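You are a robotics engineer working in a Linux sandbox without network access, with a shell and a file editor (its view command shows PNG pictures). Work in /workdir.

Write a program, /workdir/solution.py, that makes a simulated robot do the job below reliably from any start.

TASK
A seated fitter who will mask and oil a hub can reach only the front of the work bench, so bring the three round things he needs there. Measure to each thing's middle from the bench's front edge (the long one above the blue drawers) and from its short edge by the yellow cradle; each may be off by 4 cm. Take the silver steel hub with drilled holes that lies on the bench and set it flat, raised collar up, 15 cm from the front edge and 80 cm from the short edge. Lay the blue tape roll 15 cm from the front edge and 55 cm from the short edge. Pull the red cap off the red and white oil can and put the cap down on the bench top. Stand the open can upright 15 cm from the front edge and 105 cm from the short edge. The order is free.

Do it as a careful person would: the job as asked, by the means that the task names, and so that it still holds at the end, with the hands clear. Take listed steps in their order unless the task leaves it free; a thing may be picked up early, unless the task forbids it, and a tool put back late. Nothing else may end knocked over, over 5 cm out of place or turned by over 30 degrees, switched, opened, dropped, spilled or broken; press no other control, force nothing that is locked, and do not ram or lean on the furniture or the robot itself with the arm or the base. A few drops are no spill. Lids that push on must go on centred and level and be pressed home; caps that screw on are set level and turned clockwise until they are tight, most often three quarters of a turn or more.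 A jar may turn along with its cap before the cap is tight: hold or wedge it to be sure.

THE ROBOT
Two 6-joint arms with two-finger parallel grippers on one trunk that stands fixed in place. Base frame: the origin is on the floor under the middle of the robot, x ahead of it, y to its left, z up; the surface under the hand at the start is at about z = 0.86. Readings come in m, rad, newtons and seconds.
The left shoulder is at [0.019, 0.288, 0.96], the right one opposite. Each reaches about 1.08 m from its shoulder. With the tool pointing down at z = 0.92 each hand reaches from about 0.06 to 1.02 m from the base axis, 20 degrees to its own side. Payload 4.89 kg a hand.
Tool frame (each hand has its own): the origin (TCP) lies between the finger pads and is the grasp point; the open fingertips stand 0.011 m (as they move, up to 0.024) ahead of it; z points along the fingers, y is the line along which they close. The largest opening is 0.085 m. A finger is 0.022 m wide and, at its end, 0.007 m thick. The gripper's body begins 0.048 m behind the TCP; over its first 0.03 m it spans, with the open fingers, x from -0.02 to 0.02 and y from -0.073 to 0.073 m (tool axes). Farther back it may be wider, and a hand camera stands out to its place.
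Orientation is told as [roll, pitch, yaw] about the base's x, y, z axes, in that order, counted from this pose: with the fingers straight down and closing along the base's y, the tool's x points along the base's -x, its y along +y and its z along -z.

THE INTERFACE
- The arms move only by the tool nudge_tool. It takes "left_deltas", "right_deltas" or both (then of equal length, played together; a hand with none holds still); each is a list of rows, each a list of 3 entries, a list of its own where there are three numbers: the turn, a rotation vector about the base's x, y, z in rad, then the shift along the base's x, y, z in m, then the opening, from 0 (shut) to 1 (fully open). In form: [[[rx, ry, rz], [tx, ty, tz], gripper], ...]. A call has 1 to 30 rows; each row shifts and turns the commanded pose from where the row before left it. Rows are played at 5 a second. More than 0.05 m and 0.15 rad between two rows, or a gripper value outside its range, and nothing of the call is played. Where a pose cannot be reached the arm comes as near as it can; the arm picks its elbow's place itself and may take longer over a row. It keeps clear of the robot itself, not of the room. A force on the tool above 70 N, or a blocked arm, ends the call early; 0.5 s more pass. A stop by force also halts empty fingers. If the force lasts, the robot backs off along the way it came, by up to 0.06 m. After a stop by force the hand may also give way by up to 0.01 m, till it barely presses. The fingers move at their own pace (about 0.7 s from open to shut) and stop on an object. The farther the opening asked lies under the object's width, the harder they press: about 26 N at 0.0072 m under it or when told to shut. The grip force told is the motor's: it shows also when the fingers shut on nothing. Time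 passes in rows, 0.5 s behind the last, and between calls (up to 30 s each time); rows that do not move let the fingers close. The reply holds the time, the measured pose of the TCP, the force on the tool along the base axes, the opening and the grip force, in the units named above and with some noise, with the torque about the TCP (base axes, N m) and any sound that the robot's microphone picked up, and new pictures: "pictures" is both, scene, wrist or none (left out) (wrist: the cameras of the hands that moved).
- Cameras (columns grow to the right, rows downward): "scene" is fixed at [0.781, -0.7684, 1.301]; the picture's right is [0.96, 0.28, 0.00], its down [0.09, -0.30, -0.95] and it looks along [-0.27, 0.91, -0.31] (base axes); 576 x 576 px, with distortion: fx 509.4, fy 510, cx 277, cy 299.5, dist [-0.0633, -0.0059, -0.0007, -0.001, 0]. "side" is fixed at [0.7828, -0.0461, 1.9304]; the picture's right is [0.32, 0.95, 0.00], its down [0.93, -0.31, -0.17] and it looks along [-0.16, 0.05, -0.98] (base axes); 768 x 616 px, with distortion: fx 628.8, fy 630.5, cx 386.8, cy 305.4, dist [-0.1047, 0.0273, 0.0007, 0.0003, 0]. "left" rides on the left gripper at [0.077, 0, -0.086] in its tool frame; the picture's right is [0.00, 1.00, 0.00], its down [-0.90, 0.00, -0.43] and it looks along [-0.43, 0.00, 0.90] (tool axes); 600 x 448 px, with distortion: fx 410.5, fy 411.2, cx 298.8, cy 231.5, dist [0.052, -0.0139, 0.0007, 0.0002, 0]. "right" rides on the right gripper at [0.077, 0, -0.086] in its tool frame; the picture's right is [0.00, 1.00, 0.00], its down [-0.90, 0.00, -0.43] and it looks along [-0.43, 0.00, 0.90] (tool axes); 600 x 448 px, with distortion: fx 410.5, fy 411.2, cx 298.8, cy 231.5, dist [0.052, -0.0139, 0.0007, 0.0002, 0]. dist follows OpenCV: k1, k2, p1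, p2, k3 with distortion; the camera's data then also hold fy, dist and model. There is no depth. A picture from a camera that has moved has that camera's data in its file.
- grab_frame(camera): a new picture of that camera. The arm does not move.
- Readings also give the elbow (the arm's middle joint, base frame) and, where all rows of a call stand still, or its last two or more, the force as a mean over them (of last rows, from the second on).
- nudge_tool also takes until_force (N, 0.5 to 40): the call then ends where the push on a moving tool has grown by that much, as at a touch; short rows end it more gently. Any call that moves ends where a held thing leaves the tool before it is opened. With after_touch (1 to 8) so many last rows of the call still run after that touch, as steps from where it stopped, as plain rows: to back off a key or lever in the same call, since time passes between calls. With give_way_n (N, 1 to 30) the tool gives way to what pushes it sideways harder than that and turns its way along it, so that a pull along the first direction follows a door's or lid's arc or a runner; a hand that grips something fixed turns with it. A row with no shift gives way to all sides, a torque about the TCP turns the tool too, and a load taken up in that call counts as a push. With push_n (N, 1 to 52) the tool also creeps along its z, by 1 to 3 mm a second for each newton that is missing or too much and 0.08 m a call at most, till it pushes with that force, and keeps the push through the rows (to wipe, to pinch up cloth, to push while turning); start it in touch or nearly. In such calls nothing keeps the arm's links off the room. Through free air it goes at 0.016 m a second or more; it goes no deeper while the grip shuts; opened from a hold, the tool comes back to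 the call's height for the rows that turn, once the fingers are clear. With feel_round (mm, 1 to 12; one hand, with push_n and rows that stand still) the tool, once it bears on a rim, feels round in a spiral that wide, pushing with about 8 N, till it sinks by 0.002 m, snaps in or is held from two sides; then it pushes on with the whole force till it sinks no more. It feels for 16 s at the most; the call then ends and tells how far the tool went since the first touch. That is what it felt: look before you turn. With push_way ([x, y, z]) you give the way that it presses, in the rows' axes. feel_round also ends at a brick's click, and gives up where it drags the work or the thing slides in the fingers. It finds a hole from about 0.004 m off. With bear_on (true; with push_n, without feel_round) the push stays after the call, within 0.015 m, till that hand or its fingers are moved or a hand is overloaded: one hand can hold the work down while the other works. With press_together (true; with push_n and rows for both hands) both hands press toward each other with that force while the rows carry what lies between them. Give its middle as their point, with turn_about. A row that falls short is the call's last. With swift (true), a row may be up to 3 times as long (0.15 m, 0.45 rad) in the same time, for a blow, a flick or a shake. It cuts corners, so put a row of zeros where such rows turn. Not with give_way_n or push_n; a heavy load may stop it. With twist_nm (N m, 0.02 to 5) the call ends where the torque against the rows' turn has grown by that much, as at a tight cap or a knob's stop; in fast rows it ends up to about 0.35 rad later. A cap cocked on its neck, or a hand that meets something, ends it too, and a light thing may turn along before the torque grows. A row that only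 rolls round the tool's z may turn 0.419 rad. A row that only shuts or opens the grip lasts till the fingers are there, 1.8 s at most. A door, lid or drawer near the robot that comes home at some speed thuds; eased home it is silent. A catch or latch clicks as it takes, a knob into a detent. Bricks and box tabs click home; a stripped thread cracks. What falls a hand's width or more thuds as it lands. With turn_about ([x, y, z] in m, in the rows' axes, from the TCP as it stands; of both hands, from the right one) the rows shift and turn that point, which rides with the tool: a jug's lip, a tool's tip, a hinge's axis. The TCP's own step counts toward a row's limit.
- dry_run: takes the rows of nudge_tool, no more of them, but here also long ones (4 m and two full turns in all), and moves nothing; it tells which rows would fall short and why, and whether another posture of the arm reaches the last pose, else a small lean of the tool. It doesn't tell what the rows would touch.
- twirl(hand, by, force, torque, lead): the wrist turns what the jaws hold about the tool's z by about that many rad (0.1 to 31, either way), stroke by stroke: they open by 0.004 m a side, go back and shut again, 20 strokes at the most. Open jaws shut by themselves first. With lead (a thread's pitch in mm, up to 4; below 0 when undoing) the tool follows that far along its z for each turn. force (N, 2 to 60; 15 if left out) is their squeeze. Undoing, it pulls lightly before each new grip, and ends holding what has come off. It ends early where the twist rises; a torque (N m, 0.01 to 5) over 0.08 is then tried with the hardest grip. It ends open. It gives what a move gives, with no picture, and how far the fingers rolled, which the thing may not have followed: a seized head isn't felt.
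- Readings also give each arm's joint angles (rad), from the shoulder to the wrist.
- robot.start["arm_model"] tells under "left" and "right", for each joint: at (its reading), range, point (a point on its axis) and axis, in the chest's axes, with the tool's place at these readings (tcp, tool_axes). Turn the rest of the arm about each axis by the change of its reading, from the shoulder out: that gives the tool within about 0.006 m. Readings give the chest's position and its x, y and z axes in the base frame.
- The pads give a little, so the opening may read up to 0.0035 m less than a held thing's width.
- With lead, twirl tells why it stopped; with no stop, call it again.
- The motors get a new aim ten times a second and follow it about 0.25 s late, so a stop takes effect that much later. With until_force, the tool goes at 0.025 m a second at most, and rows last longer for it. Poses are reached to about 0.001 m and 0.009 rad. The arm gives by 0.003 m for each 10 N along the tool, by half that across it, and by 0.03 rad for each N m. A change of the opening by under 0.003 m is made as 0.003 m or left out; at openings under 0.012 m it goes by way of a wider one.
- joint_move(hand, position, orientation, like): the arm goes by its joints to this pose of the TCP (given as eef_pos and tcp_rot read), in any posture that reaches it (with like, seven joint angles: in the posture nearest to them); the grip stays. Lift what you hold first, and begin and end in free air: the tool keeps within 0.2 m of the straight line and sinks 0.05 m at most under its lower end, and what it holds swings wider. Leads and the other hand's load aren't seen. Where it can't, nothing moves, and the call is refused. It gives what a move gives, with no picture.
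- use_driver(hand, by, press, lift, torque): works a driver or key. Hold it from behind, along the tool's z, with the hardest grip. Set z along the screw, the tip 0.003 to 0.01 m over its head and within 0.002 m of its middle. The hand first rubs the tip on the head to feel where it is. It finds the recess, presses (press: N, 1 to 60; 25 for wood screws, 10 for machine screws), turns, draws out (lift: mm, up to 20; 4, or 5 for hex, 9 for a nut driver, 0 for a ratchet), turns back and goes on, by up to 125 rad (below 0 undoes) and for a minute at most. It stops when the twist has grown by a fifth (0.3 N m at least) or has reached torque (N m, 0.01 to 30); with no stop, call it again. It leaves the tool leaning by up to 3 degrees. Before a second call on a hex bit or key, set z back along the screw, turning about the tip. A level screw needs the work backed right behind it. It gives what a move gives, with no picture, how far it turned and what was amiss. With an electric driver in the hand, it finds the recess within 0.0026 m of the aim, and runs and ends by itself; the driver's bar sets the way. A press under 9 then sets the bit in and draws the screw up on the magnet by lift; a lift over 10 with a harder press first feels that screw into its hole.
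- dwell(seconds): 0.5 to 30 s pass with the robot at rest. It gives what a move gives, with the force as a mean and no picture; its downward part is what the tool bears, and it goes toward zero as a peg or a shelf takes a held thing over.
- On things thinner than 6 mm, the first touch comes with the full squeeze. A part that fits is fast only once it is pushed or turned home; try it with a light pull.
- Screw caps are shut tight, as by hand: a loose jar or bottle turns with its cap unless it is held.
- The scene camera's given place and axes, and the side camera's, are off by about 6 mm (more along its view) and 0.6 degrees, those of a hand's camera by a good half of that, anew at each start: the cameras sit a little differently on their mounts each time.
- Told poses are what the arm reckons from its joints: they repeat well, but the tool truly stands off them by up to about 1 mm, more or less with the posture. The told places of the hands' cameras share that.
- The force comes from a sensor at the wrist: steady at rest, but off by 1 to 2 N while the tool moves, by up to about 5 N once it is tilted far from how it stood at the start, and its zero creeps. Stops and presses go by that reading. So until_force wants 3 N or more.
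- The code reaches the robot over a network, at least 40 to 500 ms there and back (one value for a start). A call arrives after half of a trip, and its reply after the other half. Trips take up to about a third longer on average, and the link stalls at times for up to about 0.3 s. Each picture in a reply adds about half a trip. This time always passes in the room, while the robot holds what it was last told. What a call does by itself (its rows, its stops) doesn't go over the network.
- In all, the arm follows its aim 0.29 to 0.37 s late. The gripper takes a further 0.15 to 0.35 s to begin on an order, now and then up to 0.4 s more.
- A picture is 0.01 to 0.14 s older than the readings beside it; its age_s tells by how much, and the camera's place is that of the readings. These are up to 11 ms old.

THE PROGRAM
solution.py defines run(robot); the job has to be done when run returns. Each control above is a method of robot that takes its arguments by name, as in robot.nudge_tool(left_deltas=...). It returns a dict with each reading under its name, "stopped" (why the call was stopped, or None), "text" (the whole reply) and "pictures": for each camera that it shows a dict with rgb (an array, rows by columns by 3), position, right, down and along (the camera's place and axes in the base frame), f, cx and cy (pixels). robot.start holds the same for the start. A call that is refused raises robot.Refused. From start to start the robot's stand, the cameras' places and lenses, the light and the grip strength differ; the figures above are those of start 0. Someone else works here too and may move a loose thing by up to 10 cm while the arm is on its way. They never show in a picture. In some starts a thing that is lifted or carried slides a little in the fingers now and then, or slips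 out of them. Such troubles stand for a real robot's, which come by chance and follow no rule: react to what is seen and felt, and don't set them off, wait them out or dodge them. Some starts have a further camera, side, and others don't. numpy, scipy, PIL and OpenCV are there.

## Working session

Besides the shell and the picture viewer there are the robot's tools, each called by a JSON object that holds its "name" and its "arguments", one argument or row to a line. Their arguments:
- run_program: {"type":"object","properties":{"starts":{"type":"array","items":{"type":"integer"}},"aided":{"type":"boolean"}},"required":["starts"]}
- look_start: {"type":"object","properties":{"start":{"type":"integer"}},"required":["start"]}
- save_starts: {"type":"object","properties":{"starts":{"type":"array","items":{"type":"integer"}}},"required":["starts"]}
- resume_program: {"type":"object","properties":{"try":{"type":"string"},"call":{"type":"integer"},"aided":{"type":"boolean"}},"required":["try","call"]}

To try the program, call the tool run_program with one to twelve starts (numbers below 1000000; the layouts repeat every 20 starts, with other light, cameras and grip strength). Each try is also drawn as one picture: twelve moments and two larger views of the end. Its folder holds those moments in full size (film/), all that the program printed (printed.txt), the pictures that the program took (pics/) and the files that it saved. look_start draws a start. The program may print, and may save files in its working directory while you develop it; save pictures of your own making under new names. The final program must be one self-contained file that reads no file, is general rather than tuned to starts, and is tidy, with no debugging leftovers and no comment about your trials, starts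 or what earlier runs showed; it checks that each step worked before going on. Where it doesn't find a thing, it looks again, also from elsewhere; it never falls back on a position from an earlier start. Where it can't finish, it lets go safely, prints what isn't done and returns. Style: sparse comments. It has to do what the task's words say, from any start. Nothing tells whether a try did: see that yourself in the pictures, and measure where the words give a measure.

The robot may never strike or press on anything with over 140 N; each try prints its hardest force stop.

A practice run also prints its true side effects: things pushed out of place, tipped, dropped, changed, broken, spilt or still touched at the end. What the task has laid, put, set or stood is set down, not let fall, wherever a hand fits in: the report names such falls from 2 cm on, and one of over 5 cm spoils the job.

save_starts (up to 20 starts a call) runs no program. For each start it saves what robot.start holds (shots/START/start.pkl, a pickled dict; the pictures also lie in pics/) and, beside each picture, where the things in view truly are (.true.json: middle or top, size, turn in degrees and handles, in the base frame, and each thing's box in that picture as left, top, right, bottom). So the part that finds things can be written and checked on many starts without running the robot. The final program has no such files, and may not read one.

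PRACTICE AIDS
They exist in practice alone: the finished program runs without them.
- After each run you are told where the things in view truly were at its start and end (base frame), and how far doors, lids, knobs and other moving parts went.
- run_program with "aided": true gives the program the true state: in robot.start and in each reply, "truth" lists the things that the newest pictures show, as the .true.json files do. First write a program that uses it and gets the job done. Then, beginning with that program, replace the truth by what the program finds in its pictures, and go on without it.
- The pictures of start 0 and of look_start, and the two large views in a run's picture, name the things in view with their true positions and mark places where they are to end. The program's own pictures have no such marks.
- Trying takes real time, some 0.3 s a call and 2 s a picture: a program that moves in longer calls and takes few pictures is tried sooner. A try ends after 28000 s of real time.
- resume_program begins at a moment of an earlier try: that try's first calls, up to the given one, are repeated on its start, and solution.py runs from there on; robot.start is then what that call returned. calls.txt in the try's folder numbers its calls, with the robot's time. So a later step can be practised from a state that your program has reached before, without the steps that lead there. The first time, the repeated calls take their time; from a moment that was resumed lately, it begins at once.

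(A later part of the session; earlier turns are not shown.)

```bash
cd /workdir && cat dev/motion.py
```

```text
class Setback(Exception):
    """A step did not work out."""


def tool_axes(yaw, lean=0.0, spin=0.0):
    """Fingers down, spun about themselves, then leant towards the bearing yaw (degrees)."""
    return Rotation.from_euler("ZYZ", [yaw, -lean, spin], degrees=True).as_matrix() @ TOOL_DOWN


def eased(count):
    """Shares of a move for so many rows, starting and ending slowly."""
    return np.diff(0.5 - 0.5 * np.cos(np.linspace(0, np.pi, count + 1)))


def gap_to_path(point, start, end):
    way = end - start
    share = np.clip((point - start) @ way / max(way @ way, 1e-9), 0, 1)
    return norm(point - start - share * way)


class Arm:
    def __init__(self, robot, side, readings):
        self.robot, self.side, self.readings = robot, side, readings
        start = robot.start
        self.base = np.array(start["arm_model"][side]["point"][0]) + start["chest position"]
        self.upright_joints = list(start[side + "_joint angles"])
        self.grip = 1.0
        picture = start["pictures"].get(side) or robot.grab_frame(camera=side)["pictures"][side]
        self.mount_error = find_mount_error(picture, self.position, self.tool, self.opening)
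        rgb = np.asarray(picture["rgb"])
        grey = np.median(rgb[len(rgb) // 3:2 * len(rgb) // 3], axis=(0, 1))
        self.gains = np.array([0.97, 1.0, 1.02]) * grey.mean() / np.maximum(grey, 1)

    @property
    def position(self):
        return np.array(self.readings[self.side + "_eef_pos"], float)

    @property
    def tool(self):
        return Rotation.from_euler("xyz", self.readings[self.side + "_tcp_rot"]).as_matrix() @ TOOL_DOWN

    @property
    def opening(self):
        return self.readings[self.side + "_opening"]

    @property
    def force(self):
        return np.array(self.readings[self.side + "_ft_force"], float)

    @property
    def wrist_flipped(self):
        return self.readings[self.side + "_joint angles"][5] * self.upright_joints[5] < 0

    def rows(self, shift, turn, shares):
        return [[(np.array(turn) * s).tolist(), (np.array(shift) * s).tolist(), self.grip] for s in shares]

    def play(self, rows, **options):
        for first in range(0, len(rows), 30):
            reply = self.robot.nudge_tool(**{self.side + "_deltas": rows[first:first + 30]}, **options)
            self.readings.update(reply)
            if reply["stopped"]:
                return False
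        return True

    def move(self, position, tool=None, speed=0.045, **options):
        """A straight move, at most speed metres a row; tells whether it ran without a stop."""
        shift = np.asarray(position) - self.position
        turn = np.zeros(3) if tool is None else Rotation.from_matrix(tool @ self.tool.T).as_rotvec()
        count = int(np.pi / 2 * max(norm(shift) / speed, norm(turn) / 0.14)) + 1
        return self.play(self.rows(shift, turn, eased(count)), **options)

    def go(self, position, tool=None, speed=0.045):
        if not self.move(position, tool, speed) or norm(self.position - position) > 0.012:
            raise Setback(f"the {self.side} hand did not get to {np.round(position, 2)}")

    def feel(self, position, force=4.0, speed=0.005):
        """Move until a touch that is still there on going on; tells whether there was one."""
        for _ in range(6):
            before = self.position
            if self.move(position, speed=speed, until_force=force):
                return False
            if norm(self.position - before) < 0.002:
                break
        return True

    def set_opening(self, width):
        self.grip = float(np.clip(width / FULL_OPENING, 0, 1))
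        self.play(self.rows(np.zeros(3), np.zeros(3), [0, 0, 0]))

    def holds(self, width):
        return self.grip == 0 and abs(self.opening - width) < 0.006

    def steady_force(self):
        self.readings.update(self.robot.dwell(seconds=0.5))
        return self.force

    def look(self):
        picture = self.robot.grab_frame(camera=self.side)["pictures"][self.side]
        return View(picture, self.position, self.tool, self.opening, self.mount_error, self.gains)

    def stretch(self, position, lean=0.0):
        """The span of upper arm and forearm for this place, the tool leaning outwards."""
        s, c = np.sin(np.radians(lean)), np.cos(np.radians(lean))
        offset = np.asarray(position) - self.base
        out = np.sqrt(max(offset[:2] @ offset[:2] - WRIST_OFFSET ** 2, 0))
        return np.hypot(out - HAND_LENGTH * s - WRIST_LINK * c, offset[2] + HAND_LENGTH * c - WRIST_LINK * s)

    def within_reach(self, position, lean=0.0):
        position = np.array(position, float)
        inwards = np.append(self.base[:2] - position[:2], 0)
        for share in np.arange(0, 0.6, 0.005):
            if self.stretch(position + share * inwards, lean) < MAX_STRETCH:
                break
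        return position + share * inwards

    def facing(self, xy):
        return bearing(xy[:2] - self.base[:2])

    def change_posture(self, position, tool, joints):
        angles = Rotation.from_matrix(tool @ TOOL_DOWN.T).as_euler("xyz")
        self.readings.update(self.robot.joint_move(
            hand=self.side, position=np.asarray(position).tolist(), orientation=angles.tolist(), like=joints))
        if norm(self.position - position) > 0.012:
            raise Setback(f"the {self.side} arm did not change its posture")


class Job:
    def __init__(self, robot):
        self.robot = robot
        self.readings = dict(robot.start)
        self.left = Arm(robot, "left", self.readings)
        self.right = Arm(robot, "right", self.readings)
        self.arms = (self.left, self.right)
        self.bench_z = NOMINAL_BENCH_Z
        self.goal, self.place = {}, {}
        self.cap_state = "on the can"
        self.hub_lifts_failed = 0

    def above(self, xy, height):
        return np.array([xy[0], xy[1], self.bench_z + height])

    # Getting about

    def rise(self, arm):
        if arm.position[2] < self.bench_z + TRAVEL_HEIGHT - 0.01:
            lean = np.degrees(np.arccos(np.clip(-arm.tool[2, 2], -1, 1)))
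            if arm.position[2] < self.bench_z + 0.065:
                arm.move(self.above(arm.position, 0.075))
            arm.move(arm.within_reach(self.above(arm.position, TRAVEL_HEIGHT), lean))

    def park(self, arm):
        self.rise(arm)
        if arm.wrist_flipped:
            turning_place = self.turning_place(arm)
            arm.go(turning_place)
            arm.change_posture(turning_place, tool_axes(0), arm.upright_joints)
        home = self.above(arm.base[:2] * [1, 0.85] + [0.38, 0], 0.34)
        if norm(arm.position - home) > 0.02:
            arm.go(home, tool_axes(0))

    def turning_place(self, arm):
        return self.above(arm.base[:2] * [1, 0.7] + [0.52, 0], 0.36)

    def travel(self, arm, position, yaw, lean=0.0):
        """Go over the tops of the things on the bench, then down to the position."""
        tool = tool_axes(yaw, lean)
        turned = Rotation.from_matrix(tool @ arm.tool.T).magnitude() > 0.3
        if turned or norm((arm.position - position)[:2]) > 0.03:
            self.rise(arm)
            if position[2] < self.bench_z + TRAVEL_HEIGHT:
                arm.go(arm.within_reach(self.above(position, TRAVEL_HEIGHT), lean), tool)
        arm.go(position, tool)

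    def nearer_arm(self, xy):
        arm, other = sorted(self.arms, key=lambda a: norm(xy - a.base[:2]))
        self.park(other)
        return arm

    def route(self, name, start, goal):
        """Waypoints that keep a carried thing off the other things."""
        radius = RADIUS[name] + (0.03 if name == "hub" else 0.015)
        others = [(xy, min(radius + RADIUS[other], norm(xy - start) - 0.003, norm(xy - goal) - 0.003))
                  for other, xy in self.place.items() if other != name]
        aside = heading(bearing(goal - start) + 90)
        detours = [[start + share * (goal - start) + side * offset * aside, goal]
                   for offset in (0.03, 0.06, 0.09, 0.12) for share in (0.5, 0.25, 0.75, 0) for side in (1, -1)]
        for points in [[goal]] + detours:
            legs = list(zip([start] + points, points))
            if all(gap_to_path(xy, a, b) >= room for xy, room in others for a, b in legs):
                return points
        raise Setback(f"there is no free way for the {name}")

    # Looking

    def measure_bench(self):
        x = self.left.base[0] + 0.44
        for forward, outward in ((0, 0.18), (-0.1, 0.3), (0.1, 0.3), (-0.05, 0.05), (0, 0.42)):
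            self.travel(self.right, self.above([x + forward, self.right.base[1] + 0.12], 0.39), 0)
            self.travel(self.left, self.above([x + forward, self.left.base[1] + outward], 0.39), 0)
            views = self.left.look(), self.right.look()
            if self.read_edges(*views):
                self.touch_bench()
                if self.read_edges(*views):
                    return
        raise Setback("the bench's corner was not found")

    def read_edges(self, corner_view, other_view):
        pieces = [find_edge(view, self.bench_z, view.position[:2], 180, (-0.3, 0.2), 20)
                  for view in (corner_view, other_view)]
        if any(piece is None for piece in pieces):
            return False
        near, far = (piece.mean(axis=0) for piece in pieces)
        lengthwise = bearing(near - far)
        along, inwards = heading(lengthwise), heading(lengthwise - 90)
        if np.abs((np.vstack(pieces) - near) @ inwards).max() > 0.015:
            return False
        short = find_edge(corner_view, self.bench_z, near, lengthwise, (-0.25, -0.01), 2)
        if short is None:
            return False
        corner = near + along * ((short.mean(axis=0) - near) @ along)
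        self.goal = {name: corner + FROM_FRONT * inwards - d * along for name, d in FROM_SHORT.items()}
        return True

    def touch_bench(self):
        arm = self.left
        self.travel(arm, self.above(self.goal["tape"], 0.06), 0)
        if not arm.feel(self.above(arm.position, -0.04)):
            raise Setback("the bench top was not felt")
        self.bench_z = arm.position[2] - FINGERTIP

    def detect(self, name, view):
        if name == "tape":
            return find_tape(view, self.bench_z)
        if name == "hub":
            return find_hub([view], self.bench_z)
        if name == "cap":
            return find_loose_cap(view, self.bench_z)
        xy = find_can_foot(view, self.bench_z)
        return find_seated_cap(view, self.bench_z) if xy is None and self.cap_state == "on the can" else xy

    def search(self, name):
        """Look where the thing was last seen, else behind its goal, then round about."""
        expected = self.place.get(name)
        if expected is None:
            expected = self.goal.get(name, self.goal["can"]) + [0.22, 0]
        for offset in ((0, 0), (0.08, 0.12), (0.08, -0.12), (-0.12, 0), (0.2, 0),
                       (0, 0.3), (0, -0.3), (0.2, 0.3), (0.2, -0.3), (0, 0.6), (0, -0.6)):
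            spot = np.clip(expected + offset, [0.5, -0.7], [1.0, 0.6])
            arm = self.nearer_arm(spot)
            lean = 12 if spot[0] > 0.7 else 0
            stand = [max(spot[0] - (0.22 if lean else 0.14), 0.42), spot[1]]
            self.travel(arm, arm.within_reach(self.above(stand, 0.29)), 0, lean)
            xy = self.detect(name, arm.look())
            if xy is not None:
                self.place[name] = xy
                return xy
        self.place.pop(name, None)
        raise Setback(f"the {name} was not found")

    def at_goal(self, name):
        return np.abs(self.search(name) - self.goal[name]).max() < NEAR_ENOUGH

    # One hand from above

    def reach_down(self, arm, name, height, aside=0.0):
        """Hover until the picture agrees with the aim, then feel down. Gives the TCP's offset."""
        for _ in range(6):
            xy = self.place[name]
            yaw = arm.facing(xy)
            offset = aside * heading(yaw + 90)
            hover = self.above(xy + offset, height + 0.05)
            lean = next((a for a in (0, 8, 16, 24) if arm.stretch(hover, a) < MAX_STRETCH - 0.01), 30)
            self.travel(arm, hover, yaw, lean)
            seen = self.detect(name, arm.look())
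            if seen is None:
                raise Setback(f"the {name} is no longer under the hand")
            self.place[name] = seen
            if norm(seen - xy) < 0.004:
                target = self.above(seen + offset, height)
                if arm.feel(target, 5) and arm.position[2] > target[2] + 0.004:
                    raise Setback(f"the fingers met something above the {name}")
                return offset
        raise Setback(f"the {name} does not keep its place")

    def carry(self, arm, name, width, position, speed=0.02):
        if not arm.move(position, speed=speed) or not arm.holds(width):
            raise Setback(f"the {name} slipped or met something")

    def set_down(self, arm, height):
        """Lower until the bench bears the load; the TCP stood at height when it took it up."""
        arm.feel(self.above(arm.position, height - 0.008), speed=0.003)

    def move_tape(self):
        arm, height = self.left, 0.028
        self.park(self.right)
        arm.grip = 0.65
        offset = self.reach_down(arm, "tape", height, TAPE_WALL_RADIUS)
        arm.set_opening(0)
        if not arm.holds(TAPE_WALL):
            raise Setback("the fingers missed the tape's wall")
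        self.carry(arm, "tape", TAPE_WALL, arm.position + LIFT * UP, 0.008)
        for xy in self.route("tape", self.place["tape"], self.goal["tape"]):
            self.carry(arm, "tape", TAPE_WALL, self.above(xy + offset, height + LIFT))
        self.set_down(arm, height)
        arm.set_opening(0.05)
        self.place["tape"] = self.goal["tape"]

    # The can: the right hand holds its body from the side, the left takes the cap

    def grip_can(self):
        arm = self.right
        tool, forwards = tool_axes(SIDE_YAW, 85, 180), heading(SIDE_YAW)
        self.park(self.left)
        self.rise(arm)
        arm.grip = 1.0
        arm.go(self.turning_place(arm), tool_axes(0))
        arm.change_posture(self.turning_place(arm), tool, SIDE_JOINTS)
        stand_offs = [0.16, 0.10, 0.065]
        stage = 0
        for _ in range(10):
            xy = self.place["can"]
            stand_off = min(stand_offs[stage], max(xy[0] - SIDE_NEAREST_X, 0.065))
            target = self.above(xy - stand_off * forwards, CAN_GRIP_HEIGHT + (0.04, 0.015, 0)[stage])
            if arm.position[2] > target[2] + 0.1:
                arm.go([*target[:2], arm.position[2]], tool)
            ahead = (arm.position - target)[:2] @ forwards
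            if ahead > 0.01:
                arm.go(arm.position - ahead * np.append(forwards, 0))
            arm.go(target, tool, 0.03)
            seen = self.detect("can", arm.look())
            if seen is None:
                raise Setback("the can is no longer in front of the hand")
            self.place["can"] = seen
            stage = stage + 1 if norm(seen - xy) < (0.03, 0.015, 0.006)[stage] else min(stage, 1)
            if stage == len(stand_offs):
                break
        else:
            raise Setback("the can does not keep its place")
        target = self.above(self.place["can"], CAN_GRIP_HEIGHT)
        if arm.feel(target) and norm(arm.position - target) > 0.005:
            raise Setback("the fingers met something on the way to the can")
        empty = arm.steady_force()[2]
        arm.set_opening(0)
        if not arm.holds(CAN_WIDTH):
            raise Setback("the fingers missed the can")
        return empty

    def carry_can(self, empty):
        arm = self.right
        self.carry(arm, "can", CAN_WIDTH, arm.position + LIFT * UP, 0.006)
        for xy in self.route("can", self.place["can"], self.goal["can"]):
            start = arm.position[:2]
            for stop in np.linspace(start, xy, int(norm(xy - start) / 0.05) + 2)[1:]:
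                self.carry(arm, "can", CAN_WIDTH, self.above(stop, CAN_GRIP_HEIGHT + LIFT), 0.015)
                self.place["can"] = stop
                if empty - arm.steady_force()[2] < 0.5 * CAN_WEIGHT:
                    raise Setback("the can slid down in the fingers")
        self.set_down(arm, CAN_GRIP_HEIGHT)

    def cap_spot(self):
        """The nearest free spot, in the left hand's reach and out of the other things' ways."""
        can = self.place["can"]
        lanes = [(self.place.get(name, self.goal[name]), self.goal[name], RADIUS[name] + 0.095)
                 for name in ("hub", "tape")]
        spots = [can + distance * heading(angle) for distance in (0.14, 0.16, 0.19)
                 for angle in range(0, 91, 5)]
        spots = [xy for xy in spots if self.left.stretch(self.above(xy, 0.21), CAP_LEAN) < MAX_STRETCH + 0.005]
        return max(spots, key=lambda xy: min([0] + [gap_to_path(xy, a, b) - room for a, b, room in lanes]))

    def pull_cap(self):
        arm, height = self.left, CAP_SEAT + CAP_GRIP_HEIGHT
        xy = self.right.position[:2]
        yaw = arm.facing(xy)
        spot = self.cap_spot()
        arm.grip = 1.0
        for clearance, back in ((0.10, 0.05), (0.055, 0.0)):
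            self.travel(arm, self.above(xy - back * heading(yaw), height + clearance), yaw, CAP_LEAN)
            xy = find_seated_cap(arm.look(), self.bench_z)
            if xy is None or norm(xy - self.right.position[:2]) > 0.02:
                raise Setback("the cap is not upright over the holding hand")
        target = self.above(xy, height)
        if arm.feel(target, 5) and arm.position[2] > target[2] + 0.004:
            raise Setback("the fingers met the top of the cap")
        empty = arm.steady_force()[2]
        arm.set_opening(0)
        if not arm.holds(CAN_WIDTH):
            raise Setback("the fingers missed the cap")
        arm.move(arm.position + 0.012 * UP, speed=0.003)
        if empty - arm.steady_force()[2] > 0.7 * CAN_WEIGHT:
            arm.feel(target)
            raise Setback("the cap did not come off")
        self.cap_state = "loose"
        self.place["cap"] = spot
        self.carry(arm, "cap", CAN_WIDTH, target + 0.05 * UP, 0.012)
        self.carry(arm, "cap", CAN_WIDTH, self.above(spot, height + 0.05), 0.03)
        self.carry(arm, "cap", CAN_WIDTH, self.above(spot, CAP_GRIP_HEIGHT + 0.03), 0.03)
        self.set_down(arm, CAP_GRIP_HEIGHT)
        if not arm.holds(CAN_WIDTH):
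            raise Setback("the cap slipped")
        arm.set_opening(FULL_OPENING)
        self.cap_state = "put down"

    def move_can(self):
        empty = self.grip_can()
        if np.abs(self.place["can"] - self.goal["can"]).max() > 0.01:
            self.carry_can(empty)
        if self.cap_state == "on the can":
            self.pull_cap()
            self.park(self.left)
        self.let_go(self.right)

    # The hub: too heavy for one grip, so both hands press on its rim

    def both(self, left_shift, right_shift, speed, **options):
        count = min(int(np.pi / 2 * max(norm(left_shift), norm(right_shift)) / speed) + 1, 30)
        reply = self.robot.nudge_tool(left_deltas=self.left.rows(left_shift, np.zeros(3), eased(count)),
                                      right_deltas=self.right.rows(right_shift, np.zeros(3), eased(count)),
                                      **options)
        self.readings.update(reply)
        return not reply["stopped"]

    def beside_hub(self, distance, height):
        return [self.above(self.place["hub"] + [0, side * distance], height) for side in (1, -1)]

    def both_beside_hub(self, distance, height, speed, **options):
        shifts = [p - arm.position for arm, p in zip(self.arms, self.beside_hub(distance, height))]
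        return self.both(*shifts, speed, **options)

    def hub_in_reach(self, margin=0.0):
        places = self.beside_hub(HUB_STAND_OFF, HUB_HOVER)
        return all(arm.stretch(p) < MAX_STRETCH - margin for arm, p in zip(self.arms, places))

    def draw_hub_closer(self):
        """Hook the shut fingers into the bore and draw the hub to where both hands reach it."""
        arm = self.nearer_arm(self.place["hub"])
        arm.grip = 0.0
        self.reach_down(arm, "hub", 0.036)
        way = self.route("hub", self.place["hub"], self.goal["hub"])[0] - self.place["hub"]
        for _ in range(20):
            if not self.hub_in_reach(0.03):
                self.place["hub"] = self.place["hub"] + 0.01 * way / norm(way)
        arm.move(self.above(self.place["hub"], 0.036), speed=0.005, until_force=40)
        arm.move(arm.position - 0.006 * np.append(way / norm(way), 0))
        self.search("hub")

    def flank_hub(self):
        for arm, position in zip(self.arms, self.beside_hub(0.2, TRAVEL_HEIGHT)):
            self.park(arm)
            arm.grip = 1.0
        for arm, position in zip(self.arms, self.beside_hub(0.16, TRAVEL_HEIGHT)):
            arm.go(arm.within_reach(position), tool_axes(-90))
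        for _ in range(5):
            xy = self.place["hub"]
            if not self.hub_in_reach() or not self.both_beside_hub(HUB_STAND_OFF, HUB_HOVER, 0.035):
                raise Setback("the hands did not get to the hub")
            seen = find_hub([arm.look() for arm in self.arms], self.bench_z)
            if seen is None:
                raise Setback("the hub is no longer between the hands")
            self.place["hub"] = seen
            if norm(seen - xy) < 0.008:
                break
        else:
            raise Setback("the hub does not keep its place")
        for _ in range(3):
            if self.both_beside_hub(HUB_STAND_OFF, HUB_HOLD_HEIGHT + 0.001, 0.005, until_force=5):
                return
        raise Setback("the fingers met something beside the hub")

    def hub_forces(self, empty):
        """The squeeze between the hands and the weight that they bear."""
        left, right = np.array([self.left.steady_force(), self.right.force]) - empty
        return (left[1] - right[1]) / 2, -(left[2] + right[2])

    def move_hub(self):
        if not self.hub_in_reach(0.005):
            self.draw_hub_closer()
        self.flank_hub()
        route = self.route("hub", self.place["hub"], self.goal["hub"])
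        empty = np.array([self.left.steady_force(), self.right.force])
        inwards, pressed = np.array([0.0, -1.0, 0.0]), 0.004
        try:
            self.both_beside_hub(RADIUS["hub"] - pressed, HUB_HOLD_HEIGHT, 0.004)
            for _ in range(4):
                missing = HUB_SQUEEZE - self.hub_forces(empty)[0]
                step = min(missing * 0.0003, 0.01, 0.022 - pressed)
                if missing < 4:
                    break
                self.both(step * inwards, -step * inwards, 0.003)
                pressed += step
            else:
                raise Setback("the hands found no hold on the hub's rim")
            self.carry_hub(route, empty)
        finally:
            self.lower_hub(empty)
            self.both(-(pressed + 0.015) * inwards, (pressed + 0.015) * inwards, 0.006)
            self.both(0.07 * UP, 0.07 * UP, 0.03)

    def carry_hub(self, route, empty):
        lifting = self.hub_lifts_failed < 3
        if lifting:
            self.both((LIFT + HUB_SAG) * UP, (LIFT + HUB_SAG) * UP, 0.004)
        for xy in route:
            start = self.place["hub"]
            for stop in np.linspace(start, xy, int(norm(xy - start) / 0.1) + 2):
                shift = np.append(stop - (self.left.position + self.right.position)[:2] / 2, 0)
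                arrived = norm(shift) < 0.005 or self.both(shift, shift, 0.016)
                self.place["hub"] = (self.left.position + self.right.position)[:2] / 2
                squeeze, weight = self.hub_forces(empty)
                if not arrived or squeeze < 0.5 * HUB_SQUEEZE or (lifting and weight < 0.8 * HUB_WEIGHT):
                    self.hub_lifts_failed += 1
                    raise Setback("the hub slipped or met something")

    def lower_hub(self, empty):
        for _ in range(5):
            weight = self.hub_forces(empty)[1]
            if weight < 5:
                return
            height = min(arm.position[2] for arm in self.arms) - self.bench_z - HUB_HOLD_HEIGHT
            down = -(max(height, 0) + HUB_SAG * weight / HUB_WEIGHT) * UP
            self.both(down, down, 0.003, until_force=float(np.clip(weight / 2, 4, 14)))

    # The whole job

    def let_go(self, arm):
        """Set down whatever the hand holds, open it and draw it clear."""
        if arm.grip == 0 and arm.opening > 0.005:
            self.set_down(arm, CAN_GRIP_HEIGHT if arm.wrist_flipped else 0.028)
        if arm.wrist_flipped:
            if arm.grip < 1:
                arm.set_opening(FULL_OPENING)
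            if arm.position[2] < self.bench_z + TRAVEL_HEIGHT - 0.01:
                back = np.clip(arm.position[0] - SIDE_NEAREST_X, 0, 0.08)
                arm.move(arm.position - back * np.append(heading(SIDE_YAW), 0), speed=0.015)
        elif arm.grip == 0 and arm.opening > 0.005:
            arm.set_opening(arm.opening + 0.03)
        self.park(arm)

    def clear_hands(self):
        for arm in self.arms:
            try:
                self.let_go(arm)
            except (Setback, self.robot.Refused) as trouble:
                print(f"While clearing the hands: {trouble}")

    def finish(self, name):
        """Work on one thing until a fresh look shows it done; tells whether it had to be moved."""
        if name == "cap":
            if self.cap_state == "on the can":
                raise Setback("the cap is still on the can")
            self.search("cap")
            return True
        if self.at_goal(name) and (name != "can" or self.cap_state != "on the can"):
            return True
        {"tape": self.move_tape, "can": self.move_can, "hub": self.move_hub}[name]()
        return False

    def work(self, open_items):
        self.measure_bench()
        for name in ("can", "hub"):
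            try:
                self.search(name)
            except Setback as trouble:
                print(f"At the first look {trouble}")
        tries = dict.fromkeys(open_items, 0)
        for _ in range(3):
            undisturbed = True
            for name in tries:
                if name not in open_items:
                    open_items.append(name)
                while name in open_items and tries[name] < MAX_TRIES:
                    try:
                        if self.finish(name):
                            open_items.remove(name)
                            continue
                    except (Setback, self.robot.Refused) as trouble:
                        print(f"Setback: {trouble}")
                        self.clear_hands()
                    tries[name] += 1
                    undisturbed = False
            if undisturbed:
                return


def run(robot):
    job = Job(robot)
    open_items = ["tape", "can", "cap", "hub"]
    try:
        job.work(open_items)
    except (Setback, robot.Refused) as trouble:
        print(f"Gave up: {trouble}")
    finally:
        job.clear_hands()
    print("Not done: " + ", ".join(open_items) if open_items else "All done.")
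```

```bash
cd /workdir && cat dev/logwrap.py dev/build.sh dev/base.py; ls runs; ls runs/007_start0 runs/007_start0/pics
```

```text
# ---- development wrapper ----
import pickle as _pk, sys as _sys
_run=run; _log=open('log.txt','w')
class _P:
    def __init__(s,r): s.r=r; s.start=r.start; s.Refused=r.Refused; s.n=0; s.T={}; s.t=0
    def __getattr__(s,k):
        def f(**a):
            fr=_sys._getframe(1); names=[]
            while fr and len(names)<5:
                if fr.f_code.co_name not in ('play','move','go','run','<listcomp>','work'): names.append(fr.f_code.co_name)
                if fr.f_code.co_name=='run': break
                fr=fr.f_back
            rep=getattr(s.r,k)(**a); s.n+=1; s.t=rep.get('time',s.t)
            for t in rep.get('truth') or []:
                if 'centre' in t and 'tilt' in t:
                    o=s.T.get(t['name'])
                    if o and norm(np.array(o['centre'])-t['centre'])>.002: print('   TRUE',t['name'],t['centre'],t['yaw'],t['tilt'],file=_log)
                    s.T[t['name']]=t
            hs=[h for h in ('left','right') if h+'_deltas' in a or a.get('hand')==h] or (['left','right'] if k=='dwell' else [])
            txt=' | '.join('%s %s F%s o%.4f/%.0f'%(h[0],rep[h+'_eef_pos'],rep[h+'_ft_force'],rep[h+'_opening'],rep[h+'_finger_force']) for h in hs).replace(', ',' ')
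            snd=[l for l in rep['text'].split('\n') if 'sound' in l.lower() or 'hear' in l.lower()]
            print(s.n,s.t,'<'.join(names[:3]),a.get('camera',''),txt,(rep['stopped'] or '')[11:62],*snd,file=_log,flush=True)
            return rep
        return f
def _wrap(n):
    g=globals()[n]
    def f(*a,**k):
        r=g(*a,**k); print('     ',n,r if r is None or isinstance(r,tuple) else np.round(r,4),file=_log)
        if r is None: _pk.dump([vars(v) for v in a[0]] if isinstance(a[0],list) else vars(a[0]),open('miss_%s_%d.pkl'%(n,_p.n),'wb'))
        return r
    globals()[n]=f
for _n in ('find_tape','find_hub','find_seated_cap','find_loose_cap','find_can_foot','find_mount_error'): _wrap(_n)
def run(robot):
    global _p
    _p=_P(robot); _run(_p)
cd /workdir; cat dev/percep.py dev/motion.py "$@" > solution.py; python3 -m py_compile solution.py
python3 - <<'PY'
import ast,builtins
t=ast.parse(open('solution.py').read()); d=set(dir(builtins)); u=set()
for n in ast.walk(t):
    if isinstance(n,ast.Name): (u if isinstance(n.ctx,ast.Load) else d).add(n.id)
    elif isinstance(n,(ast.FunctionDef,ast.ClassDef,ast.ExceptHandler)): d.add(n.name)
    elif isinstance(n,ast.arg): d.add(n.arg)
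    elif isinstance(n,ast.alias): d.add(n.asname or n.name)
at={n.attr for n in ast.walk(t) if isinstance(n,ast.Attribute)}
print('undefined',u-d,'unused',d-u-at-set(dir(builtins))-{None,'run','__init__','__getattr__'})
PY
import pickle
import numpy as np
from scipy.spatial.transform import Rotation as Rot
R0=np.diag([-1.,1,-1])
def ori(yaw=0,pitch=0,spin=0):
    return Rot.from_euler('ZYZ',[yaw,-pitch,spin],degrees=True).as_matrix()@R0
class B:
    def __init__(s,robot):
        s.r=robot; s.last=robot.start; s.g={'left':1.0,'right':1.0}; s.n=0; s.T={}; s.take(robot.start)
    def take(s,rep):
        s.last={**s.last,**rep}
        for t in rep.get('truth') or []: s.T[t['name']]=t
        return rep
    def pose(s,h):
        return np.array(s.last[h+'_eef_pos']),Rot.from_euler('xyz',s.last[h+'_tcp_rot']).as_matrix()@R0
    def show(s,h,tag=''):
        L=s.last; print(tag,h,'t',L['time'],L[h+'_eef_pos'],L[h+'_tcp_rot'],'F',L[h+'_ft_force'],'M',L[h+'_moment'],'o',L[h+'_opening'],L[h+'_finger_force'],'q',L[h+'_joint angles'],L['stopped'])
    def go(s,h,p,R=None,step=.04,turn=.12,tag='go',**kw):
        p0,Ra=s.pose(h); R=Ra if R is None else R
        d=np.array(p)-p0; w=Rot.from_matrix(R@Ra.T).as_rotvec()
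        n=int(max(1,np.ceil(np.linalg.norm(d)/step),np.ceil(np.linalg.norm(w)/turn)))
        rows=[[(w/n).tolist(),(d/n).tolist(),s.g[h]]]*n
        for i in range(0,n,30):
            rep=s.take(s.r.nudge_tool(**{h+'_deltas':rows[i:i+30]},**kw))
            if rep['stopped']: break
        s.show(h,tag); return rep
    def grip(s,h,g):
        s.g[h]=g; rep=s.take(s.r.nudge_tool(**{h+'_deltas':[[[0,0,0],[0,0,0],g]]*3})); s.show(h,'grip'); return rep
    def pic(s,c,tag=''):
        rep=s.take(s.r.grab_frame(camera=c)); p=dict(rep['pictures'][c]); p['truth']=dict(s.T)
        pickle.dump(p,open(f'v{s.n:02d}_{c}_{tag}.pkl','wb')); s.n+=1; return rep
002_start0
003_start1
004_start0
004_start2
004_start25
004_start4
005_start25
005_start4
006_start0
006_start15
006_start25
006_start4
007_start0
007_start15
007_start25
007_start4
runs/007_start0:
calls.txt
film
film.png
log.txt
miss_find_loose_cap_115.pkl
miss_find_loose_cap_117.pkl
pics
printed.txt
solution.py

runs/007_start0/pics:
000_left.json
000_left.png
000_right.json
000_right.png
000_scene.json
000_scene.png
000_side.json
000_side.png
004_left.json
004_left.png
005_right.json
005_right.png
017_right.json
017_right.png
021_left.json
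021_left.png
023_left.json
023_left.png
027_left.json
027_left.png
042_left.json
042_left.png
045_right.json
045_right.png
052_right.json
052_right.png
055_right.json
055_right.png
057_right.json
057_right.png
079_right.json
079_right.png
085_right.json
085_right.png
088_right.json
088_right.png
090_right.json
090_right.png
110_left.json
110_left.png
114_left.json
114_left.png
142_right.json
142_right.png
144_right.json
144_right.png
146_right.json
146_right.png
148_right.json
148_right.png
152_left.json
152_left.png
158_left.json
158_left.png
159_right.json
159_right.png
188_left.json
188_left.png
190_left.json
190_left.png
194_right.json
194_right.png
196_right.json
196_right.png
199_left.json
199_left.png
```

```bash
cd /workdir && awk '{ if ($1+0>=88 && $1+0<=156) p=1; if ($1+0>156) p=0; if (p) print }' runs/007_start0/log.txt | cut -c1-210; cat runs/007_start0/printed.txt
```

```text
88 168.7 travel<pull_cap<move_can  l [0.5645 -0.2325 1.1192] F[-0.7 1.4 -0.5] o0.0852/0 
89 169.8 travel<pull_cap<move_can  l [0.5644 -0.2323 1.0706] F[-0.3 1.1 -0.7] o0.0852/0 
90 169.8 look<pull_cap<move_can left  
      find_seated_cap [ 0.5651 -0.2332]
91 174.4 feel<pull_cap<move_can  l [0.5655 -0.233 1.0157] F[-0.4 1.0 -0.4] o0.0852/0 
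92 175.6 steady_force<pull_cap<move_can  l [0.5655 -0.233 1.0157] F[-0.6 1.1 -0.1] o0.0852/0 | r [0.5678 -0.2336 0.9544] F[1.8 1.6 -1.5] o0.0648/26 
93 178.2 set_opening<pull_cap<move_can  l [0.5656 -0.2328 1.0161] F[1.8 2.6 2.4] o0.0656/26 
   TRUE lid [0.566, -0.234, 1.024] -92.0 0
94 180.3 pull_cap<move_can<finish  l [0.5656 -0.233 1.0274] F[-0.3 1.4 -1.2] o0.0656/26  heard: pop
95 181.5 steady_force<pull_cap<move_can  l [0.5657 -0.2331 1.0273] F[-0.8 1.6 -1.3] o0.0656/26 | r [0.5678 -0.2339 0.9545] F[1.1 1.7 -2.4] o0.0648/26 
   TRUE lid [0.565, -0.234, 1.062] -92.0 0
96 183.2 carry<pull_cap<move_can  l [0.5647 -0.2332 1.0655] F[-0.7 1.0 -1.1] o0.0656/26 
   TRUE lid [0.685, -0.268, 0.895] 21.0 159
97 185.4 carry<pull_cap<move_can  l [0.7075 -0.2336 1.0658] F[-1.2 1.2 -0.5] o0.0500/2 row 8 (left hand): the held thing left the tool; th heard: thud
   TRUE lid [0.67, -0.289, 0.883] 20.0 180
   TRUE bolt [1.13, -0.29, 0.883] 0.0 0
98 192.2 feel<set_down<let_go  l [0.7072 -0.2338 1.0256] F[-0.5 1.1 0.0] o0.0000/21 
   TRUE bolt [1.13, -0.32, 0.883] 2.0 0
99 199.0 feel<set_down<let_go  l [0.7077 -0.2336 0.9404] F[-0.6 1.1 -0.2] o0.0000/21 
   TRUE bolt [1.13, -0.29, 0.883] 0.0 0
   TRUE bolt [1.13, -0.32, 0.883] 2.0 0
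100 205.7 feel<set_down<let_go  l [0.7078 -0.2337 0.886] F[-0.5 0.9 0.5] o0.0000/21 row 30 (left hand): the force on the tool changed b
   TRUE bolt [1.13, -0.29, 0.883] 0.0 0
   TRUE bolt [1.13, -0.32, 0.883] 2.0 0
101 207.0 feel<set_down<let_go  l [0.7077 -0.2337 0.886] F[-0.6 1.1 0.5] o0.0000/21 row 4 (left hand): the force on the tool changed by
   TRUE bolt [1.13, -0.29, 0.883] 0.0 0
   TRUE bolt [1.13, -0.32, 0.883] 2.0 0
102 208.2 rise<park<let_go  l [0.7076 -0.2336 0.9338] F[0.0 1.2 -0.6] o0.0000/21 
103 210.3 rise<park<let_go  l [0.7039 -0.2302 1.1197] F[-0.6 0.6 -0.8] o0.0000/21 
104 215.7 park<let_go<clear_hands  l [0.44 0.3573 1.1991] F[-0.1 -0.1 0.1] o0.0000/21 
105 217.1 feel<set_down<let_go  r [0.568 -0.234 0.9545] F[1.3 2.1 -1.9] o0.0648/26 row 4 (right hand): the force on the tool changed b
106 219.1 set_opening<let_go<clear_hands  r [0.5679 -0.2339 0.9545] F[1.3 1.7 -2.2] o0.0852/0 
107 221.7 let_go<clear_hands  r [0.4913 -0.2204 0.9547] F[1.8 2.1 -2.3] o0.0852/0 
108 223.6 rise<park<let_go  r [0.4908 -0.2201 1.1189] F[1.2 1.2 -2.7] o0.0852/0 
109 225.6 park<let_go<clear_hands  r [0.5805 -0.2942 1.2195] F[1.6 2.7 -2.5] o0.0852/0 
110 230.7 change_posture<park<let_go  r [0.5804 -0.2938 1.2195] F[0.3 0.6 -0.2] o0.0852/0 
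111 232.7 park<let_go<clear_hands  r [0.4396 -0.357 1.1989] F[0.1 0.8 0.4] o0.0852/0 
112 234.5 travel<search<at_goal  r [0.4276 -0.2331 1.1493] F[-0.6 -0.3 -1.2] o0.0852/0 
113 234.5 look<search<at_goal right  
      find_can_foot [ 0.564  -0.2338]
114 236.1 travel<search<finish  r [0.488 -0.2341 1.1491] F[0.7 0.5 -0.4] o0.0852/0 
115 236.1 look<search<finish right  
      find_loose_cap None
116 238.3 travel<search<finish  r [0.5681 -0.1141 1.1496] F[0.5 -0.5 -0.6] o0.0852/0 
117 238.3 look<search<finish right  
      find_loose_cap None
118 241.1 travel<search<finish  r [0.5668 -0.3536 1.1496] F[0.4 -0.1 0.2] o0.0852/0 
119 241.1 look<search<finish right  
      find_loose_cap [ 0.6688 -0.2886]
120 243.1 park<nearer_arm<search  r [0.4396 -0.3568 1.1991] F[0.3 0.5 -0.5] o0.0852/0 
121 246.2 travel<search<at_goal  l [0.5985 0.0588 1.1499] F[-0.7 0.5 0.0] o0.0000/21 
122 246.2 look<search<at_goal left  
      find_hub [0.8196 0.0602]
123 250.2 park<flank_hub<move_hub  l [0.4405 0.358 1.1993] F[-0.1 -0.1 -0.1] o0.0000/21 
124 254.6 flank_hub<move_hub<finish  l [0.8195 0.2199 1.119] F[-0.1 0.2 -0.4] o0.0852/0 
   TRUE bolt [1.13, -0.26, 0.883] -2.0 0
   TRUE bolt [1.13, -0.29, 0.883] 0.0 0
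125 258.9 flank_hub<move_hub<finish  r [0.7895 -0.1124 1.1197] F[-0.4 0.1 -0.2] o0.0852/0 
   TRUE bolt [1.13, -0.26, 0.883] -2.0 0
   TRUE bolt [1.13, -0.29, 0.883] 0.0 0
   TRUE bolt [1.13, -0.32, 0.883] 2.0 0
126 261.7 both<both_beside_hub<flank_hub  l [0.8195 0.1732 0.9243] F[0.1 0.6 0.8] o0.0852/0 | r [0.8197 -0.0533 0.9239] F[0.1 0.4 -0.3] o0.0852/0 
   TRUE bolt [1.13, -0.26, 0.883] -2.0 0
   TRUE bolt [1.13, -0.29, 0.883] 0.0 0
   TRUE bolt [1.13, -0.32, 0.883] 2.0 0
127 261.7 look<flank_hub<move_hub left  
128 261.7 look<flank_hub<move_hub right  
      find_hub [0.8204 0.0608]
129 266.7 both<both_beside_hub<flank_hub  l [0.8209 0.1738 0.8736] F[0.1 0.0 0.6] o0.0852/0 | r [0.82 -0.0517 0.8731] F[0.3 -0.1 0.3] o0.0852/0 
130 267.8 steady_force<move_hub<finish  l [0.8209 0.1738 0.8737] F[-0.4 -0.4 0.8] o0.0852/0 | r [0.82 -0.0518 0.8732] F[0.2 -0.1 0.2] o0.0852/0 
131 270.4 both<both_beside_hub<move_hub  l [0.82 0.1553 0.8725] F[-1.2 9.6 1.6] o0.0852/0 | r [0.8204 -0.0352 0.8727] F[-1.5 -13.9 0.4] o0.0852/0 
132 271.5 steady_force<hub_forces<move_hub  l [0.82 0.1553 0.8725] F[0.1 9.6 1.5] o0.0856/0 | r [0.8204 -0.0352 0.8726] F[-2.5 -14.2 1.0] o0.0856/1 
133 273.5 both<move_hub<finish  l [0.8205 0.1554 0.8725] F[-5.7 36.1 2.6] o0.0856/0 | r [0.8212 -0.035 0.8727] F[-5.4 -38.0 3.1] o0.0856/0 
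134 274.6 steady_force<hub_forces<move_hub  l [0.8208 0.1552 0.8722] F[-5.9 36.3 1.6] o0.0856/0 | r [0.8215 -0.0349 0.8727] F[-3.8 -37.8 2.2] o0.0856/0 
135 276.0 both<move_hub<finish  l [0.8214 0.1558 0.8724] F[-0.5 44.8 0.4] o0.0856/0 | r [0.8224 -0.0345 0.8725] F[-4.7 -48.1 2.1] o0.0856/1 
136 277.1 steady_force<hub_forces<move_hub  l [0.8216 0.1559 0.8725] F[0.6 46.2 0.0] o0.0856/0 | r [0.8227 -0.0344 0.8724] F[-3.0 -48.3 2.6] o0.0856/1 
   TRUE drilled steel hub [0.822, 0.061, 0.894] -90.0 0
137 280.1 both<carry_hub<move_hub  l [0.8217 0.1561 0.8894] F[1.0 45.6 -14.8] o0.0856/1 | r [0.8232 -0.0339 0.8889] F[-0.9 -45.3 -15.7] o0.0856/0 
138 281.2 steady_force<hub_forces<carry_hub  l [0.8216 0.1561 0.8894] F[0.6 45.8 -14.9] o0.0856/0 | r [0.8232 -0.0339 0.8888] F[-0.6 -45.6 -16.1] o0.0856/0 
   TRUE drilled steel hub [0.736, 0.045, 0.894] -90.0 0
139 283.8 both<carry_hub<move_hub  l [0.7357 0.1404 0.8897] F[0.6 48.7 -14.5] o0.0856/0 | r [0.7363 -0.0498 0.8891] F[-0.4 -48.3 -14.6] o0.0856/0 
140 284.9 steady_force<hub_forces<carry_hub  l [0.7357 0.1404 0.8897] F[0.8 48.8 -13.8] o0.0856/0 | r [0.7363 -0.0497 0.8891] F[-0.4 -48.2 -15.0] o0.0856/1 
   TRUE drilled steel hub [0.652, 0.031, 0.894] -90.0 0
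141 287.5 both<carry_hub<move_hub  l [0.6516 0.1267 0.8901] F[0.1 53.5 -14.8] o0.0852/0 | r [0.6524 -0.0633 0.8894] F[1.1 -53.3 -14.9] o0.0852/0 
142 288.6 steady_force<hub_forces<carry_hub  l [0.6516 0.1268 0.8901] F[0.5 53.4 -14.3] o0.0852/0 | r [0.6524 -0.0632 0.8894] F[0.9 -53.3 -15.4] o0.0852/0 
   TRUE drilled steel hub [0.568, 0.015, 0.894] -90.0 0
143 291.1 both<carry_hub<move_hub  l [0.568 0.1105 0.8902] F[-0.2 57.5 -14.1] o0.0852/0 | r [0.5685 -0.0795 0.8898] F[1.0 -56.5 -15.8] o0.0852/0 
144 292.3 steady_force<hub_forces<carry_hub  l [0.5681 0.1105 0.8902] F[-0.2 57.3 -14.1] o0.0852/0 | r [0.5686 -0.0795 0.8898] F[1.2 -56.7 -15.6] o0.0852/0 
145 293.4 steady_force<hub_forces<lower_hub  l [0.5681 0.1105 0.8902] F[-0.3 57.5 -14.2] o0.0852/0 | r [0.5686 -0.0795 0.8898] F[0.8 -56.6 -15.7] o0.0856/0 
   TRUE drilled steel hub [0.568, 0.016, 0.877] -90.0 0
146 296.8 both<lower_hub<move_hub  l [0.5682 0.111 0.8728] F[-0.6 2.7 0.5] o0.0852/0 | r [0.5687 -0.0796 0.8726] F[0.3 -3.2 0.2] o0.0852/0 row 13 (right hand): the force on the tool changed 
147 297.9 steady_force<hub_forces<lower_hub  l [0.5682 0.111 0.8728] F[-0.9 3.1 0.4] o0.0852/0 | r [0.5686 -0.0796 0.8726] F[-0.1 -3.0 0.4] o0.0852/0 
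148 300.4 both<move_hub<finish  l [0.5683 0.144 0.8728] F[0.2 0.2 -0.1] o0.0852/0 | r [0.5688 -0.1123 0.8724] F[0.1 0.5 -0.6] o0.0852/0 
149 302.0 both<move_hub<finish  l [0.5684 0.1439 0.9428] F[-0.2 0.2 -0.2] o0.0852/0 | r [0.5684 -0.1121 0.9424] F[0.0 -0.1 -1.3] o0.0852/0 
150 304.2 rise<park<nearer_arm  r [0.5684 -0.1122 1.1202] F[-0.2 0.0 -1.3] o0.0852/0 
151 308.6 park<nearer_arm<search  r [0.4402 -0.3569 1.1988] F[0.6 0.4 -0.8] o0.0852/0 
152 310.7 rise<travel<search  l [0.5677 0.144 1.1189] F[0.1 0.2 0.0] o0.0852/0 
153 315.1 travel<search<at_goal  l [0.4286 0.0151 1.1492] F[0.2 0.4 0.6] o0.0852/0 
154 315.1 look<search<at_goal left  
      find_hub [0.5663 0.0155]
155 319.0 travel<search<at_goal  l [0.4282 0.268 1.1495] F[-0.3 -0.1 0.2] o0.0852/0 
156 319.0 look<search<at_goal left  
      find_tape [0.5685 0.2675]
Setback: the can slid down in the fingers
Setback: the cap slipped or met something
All done.
```

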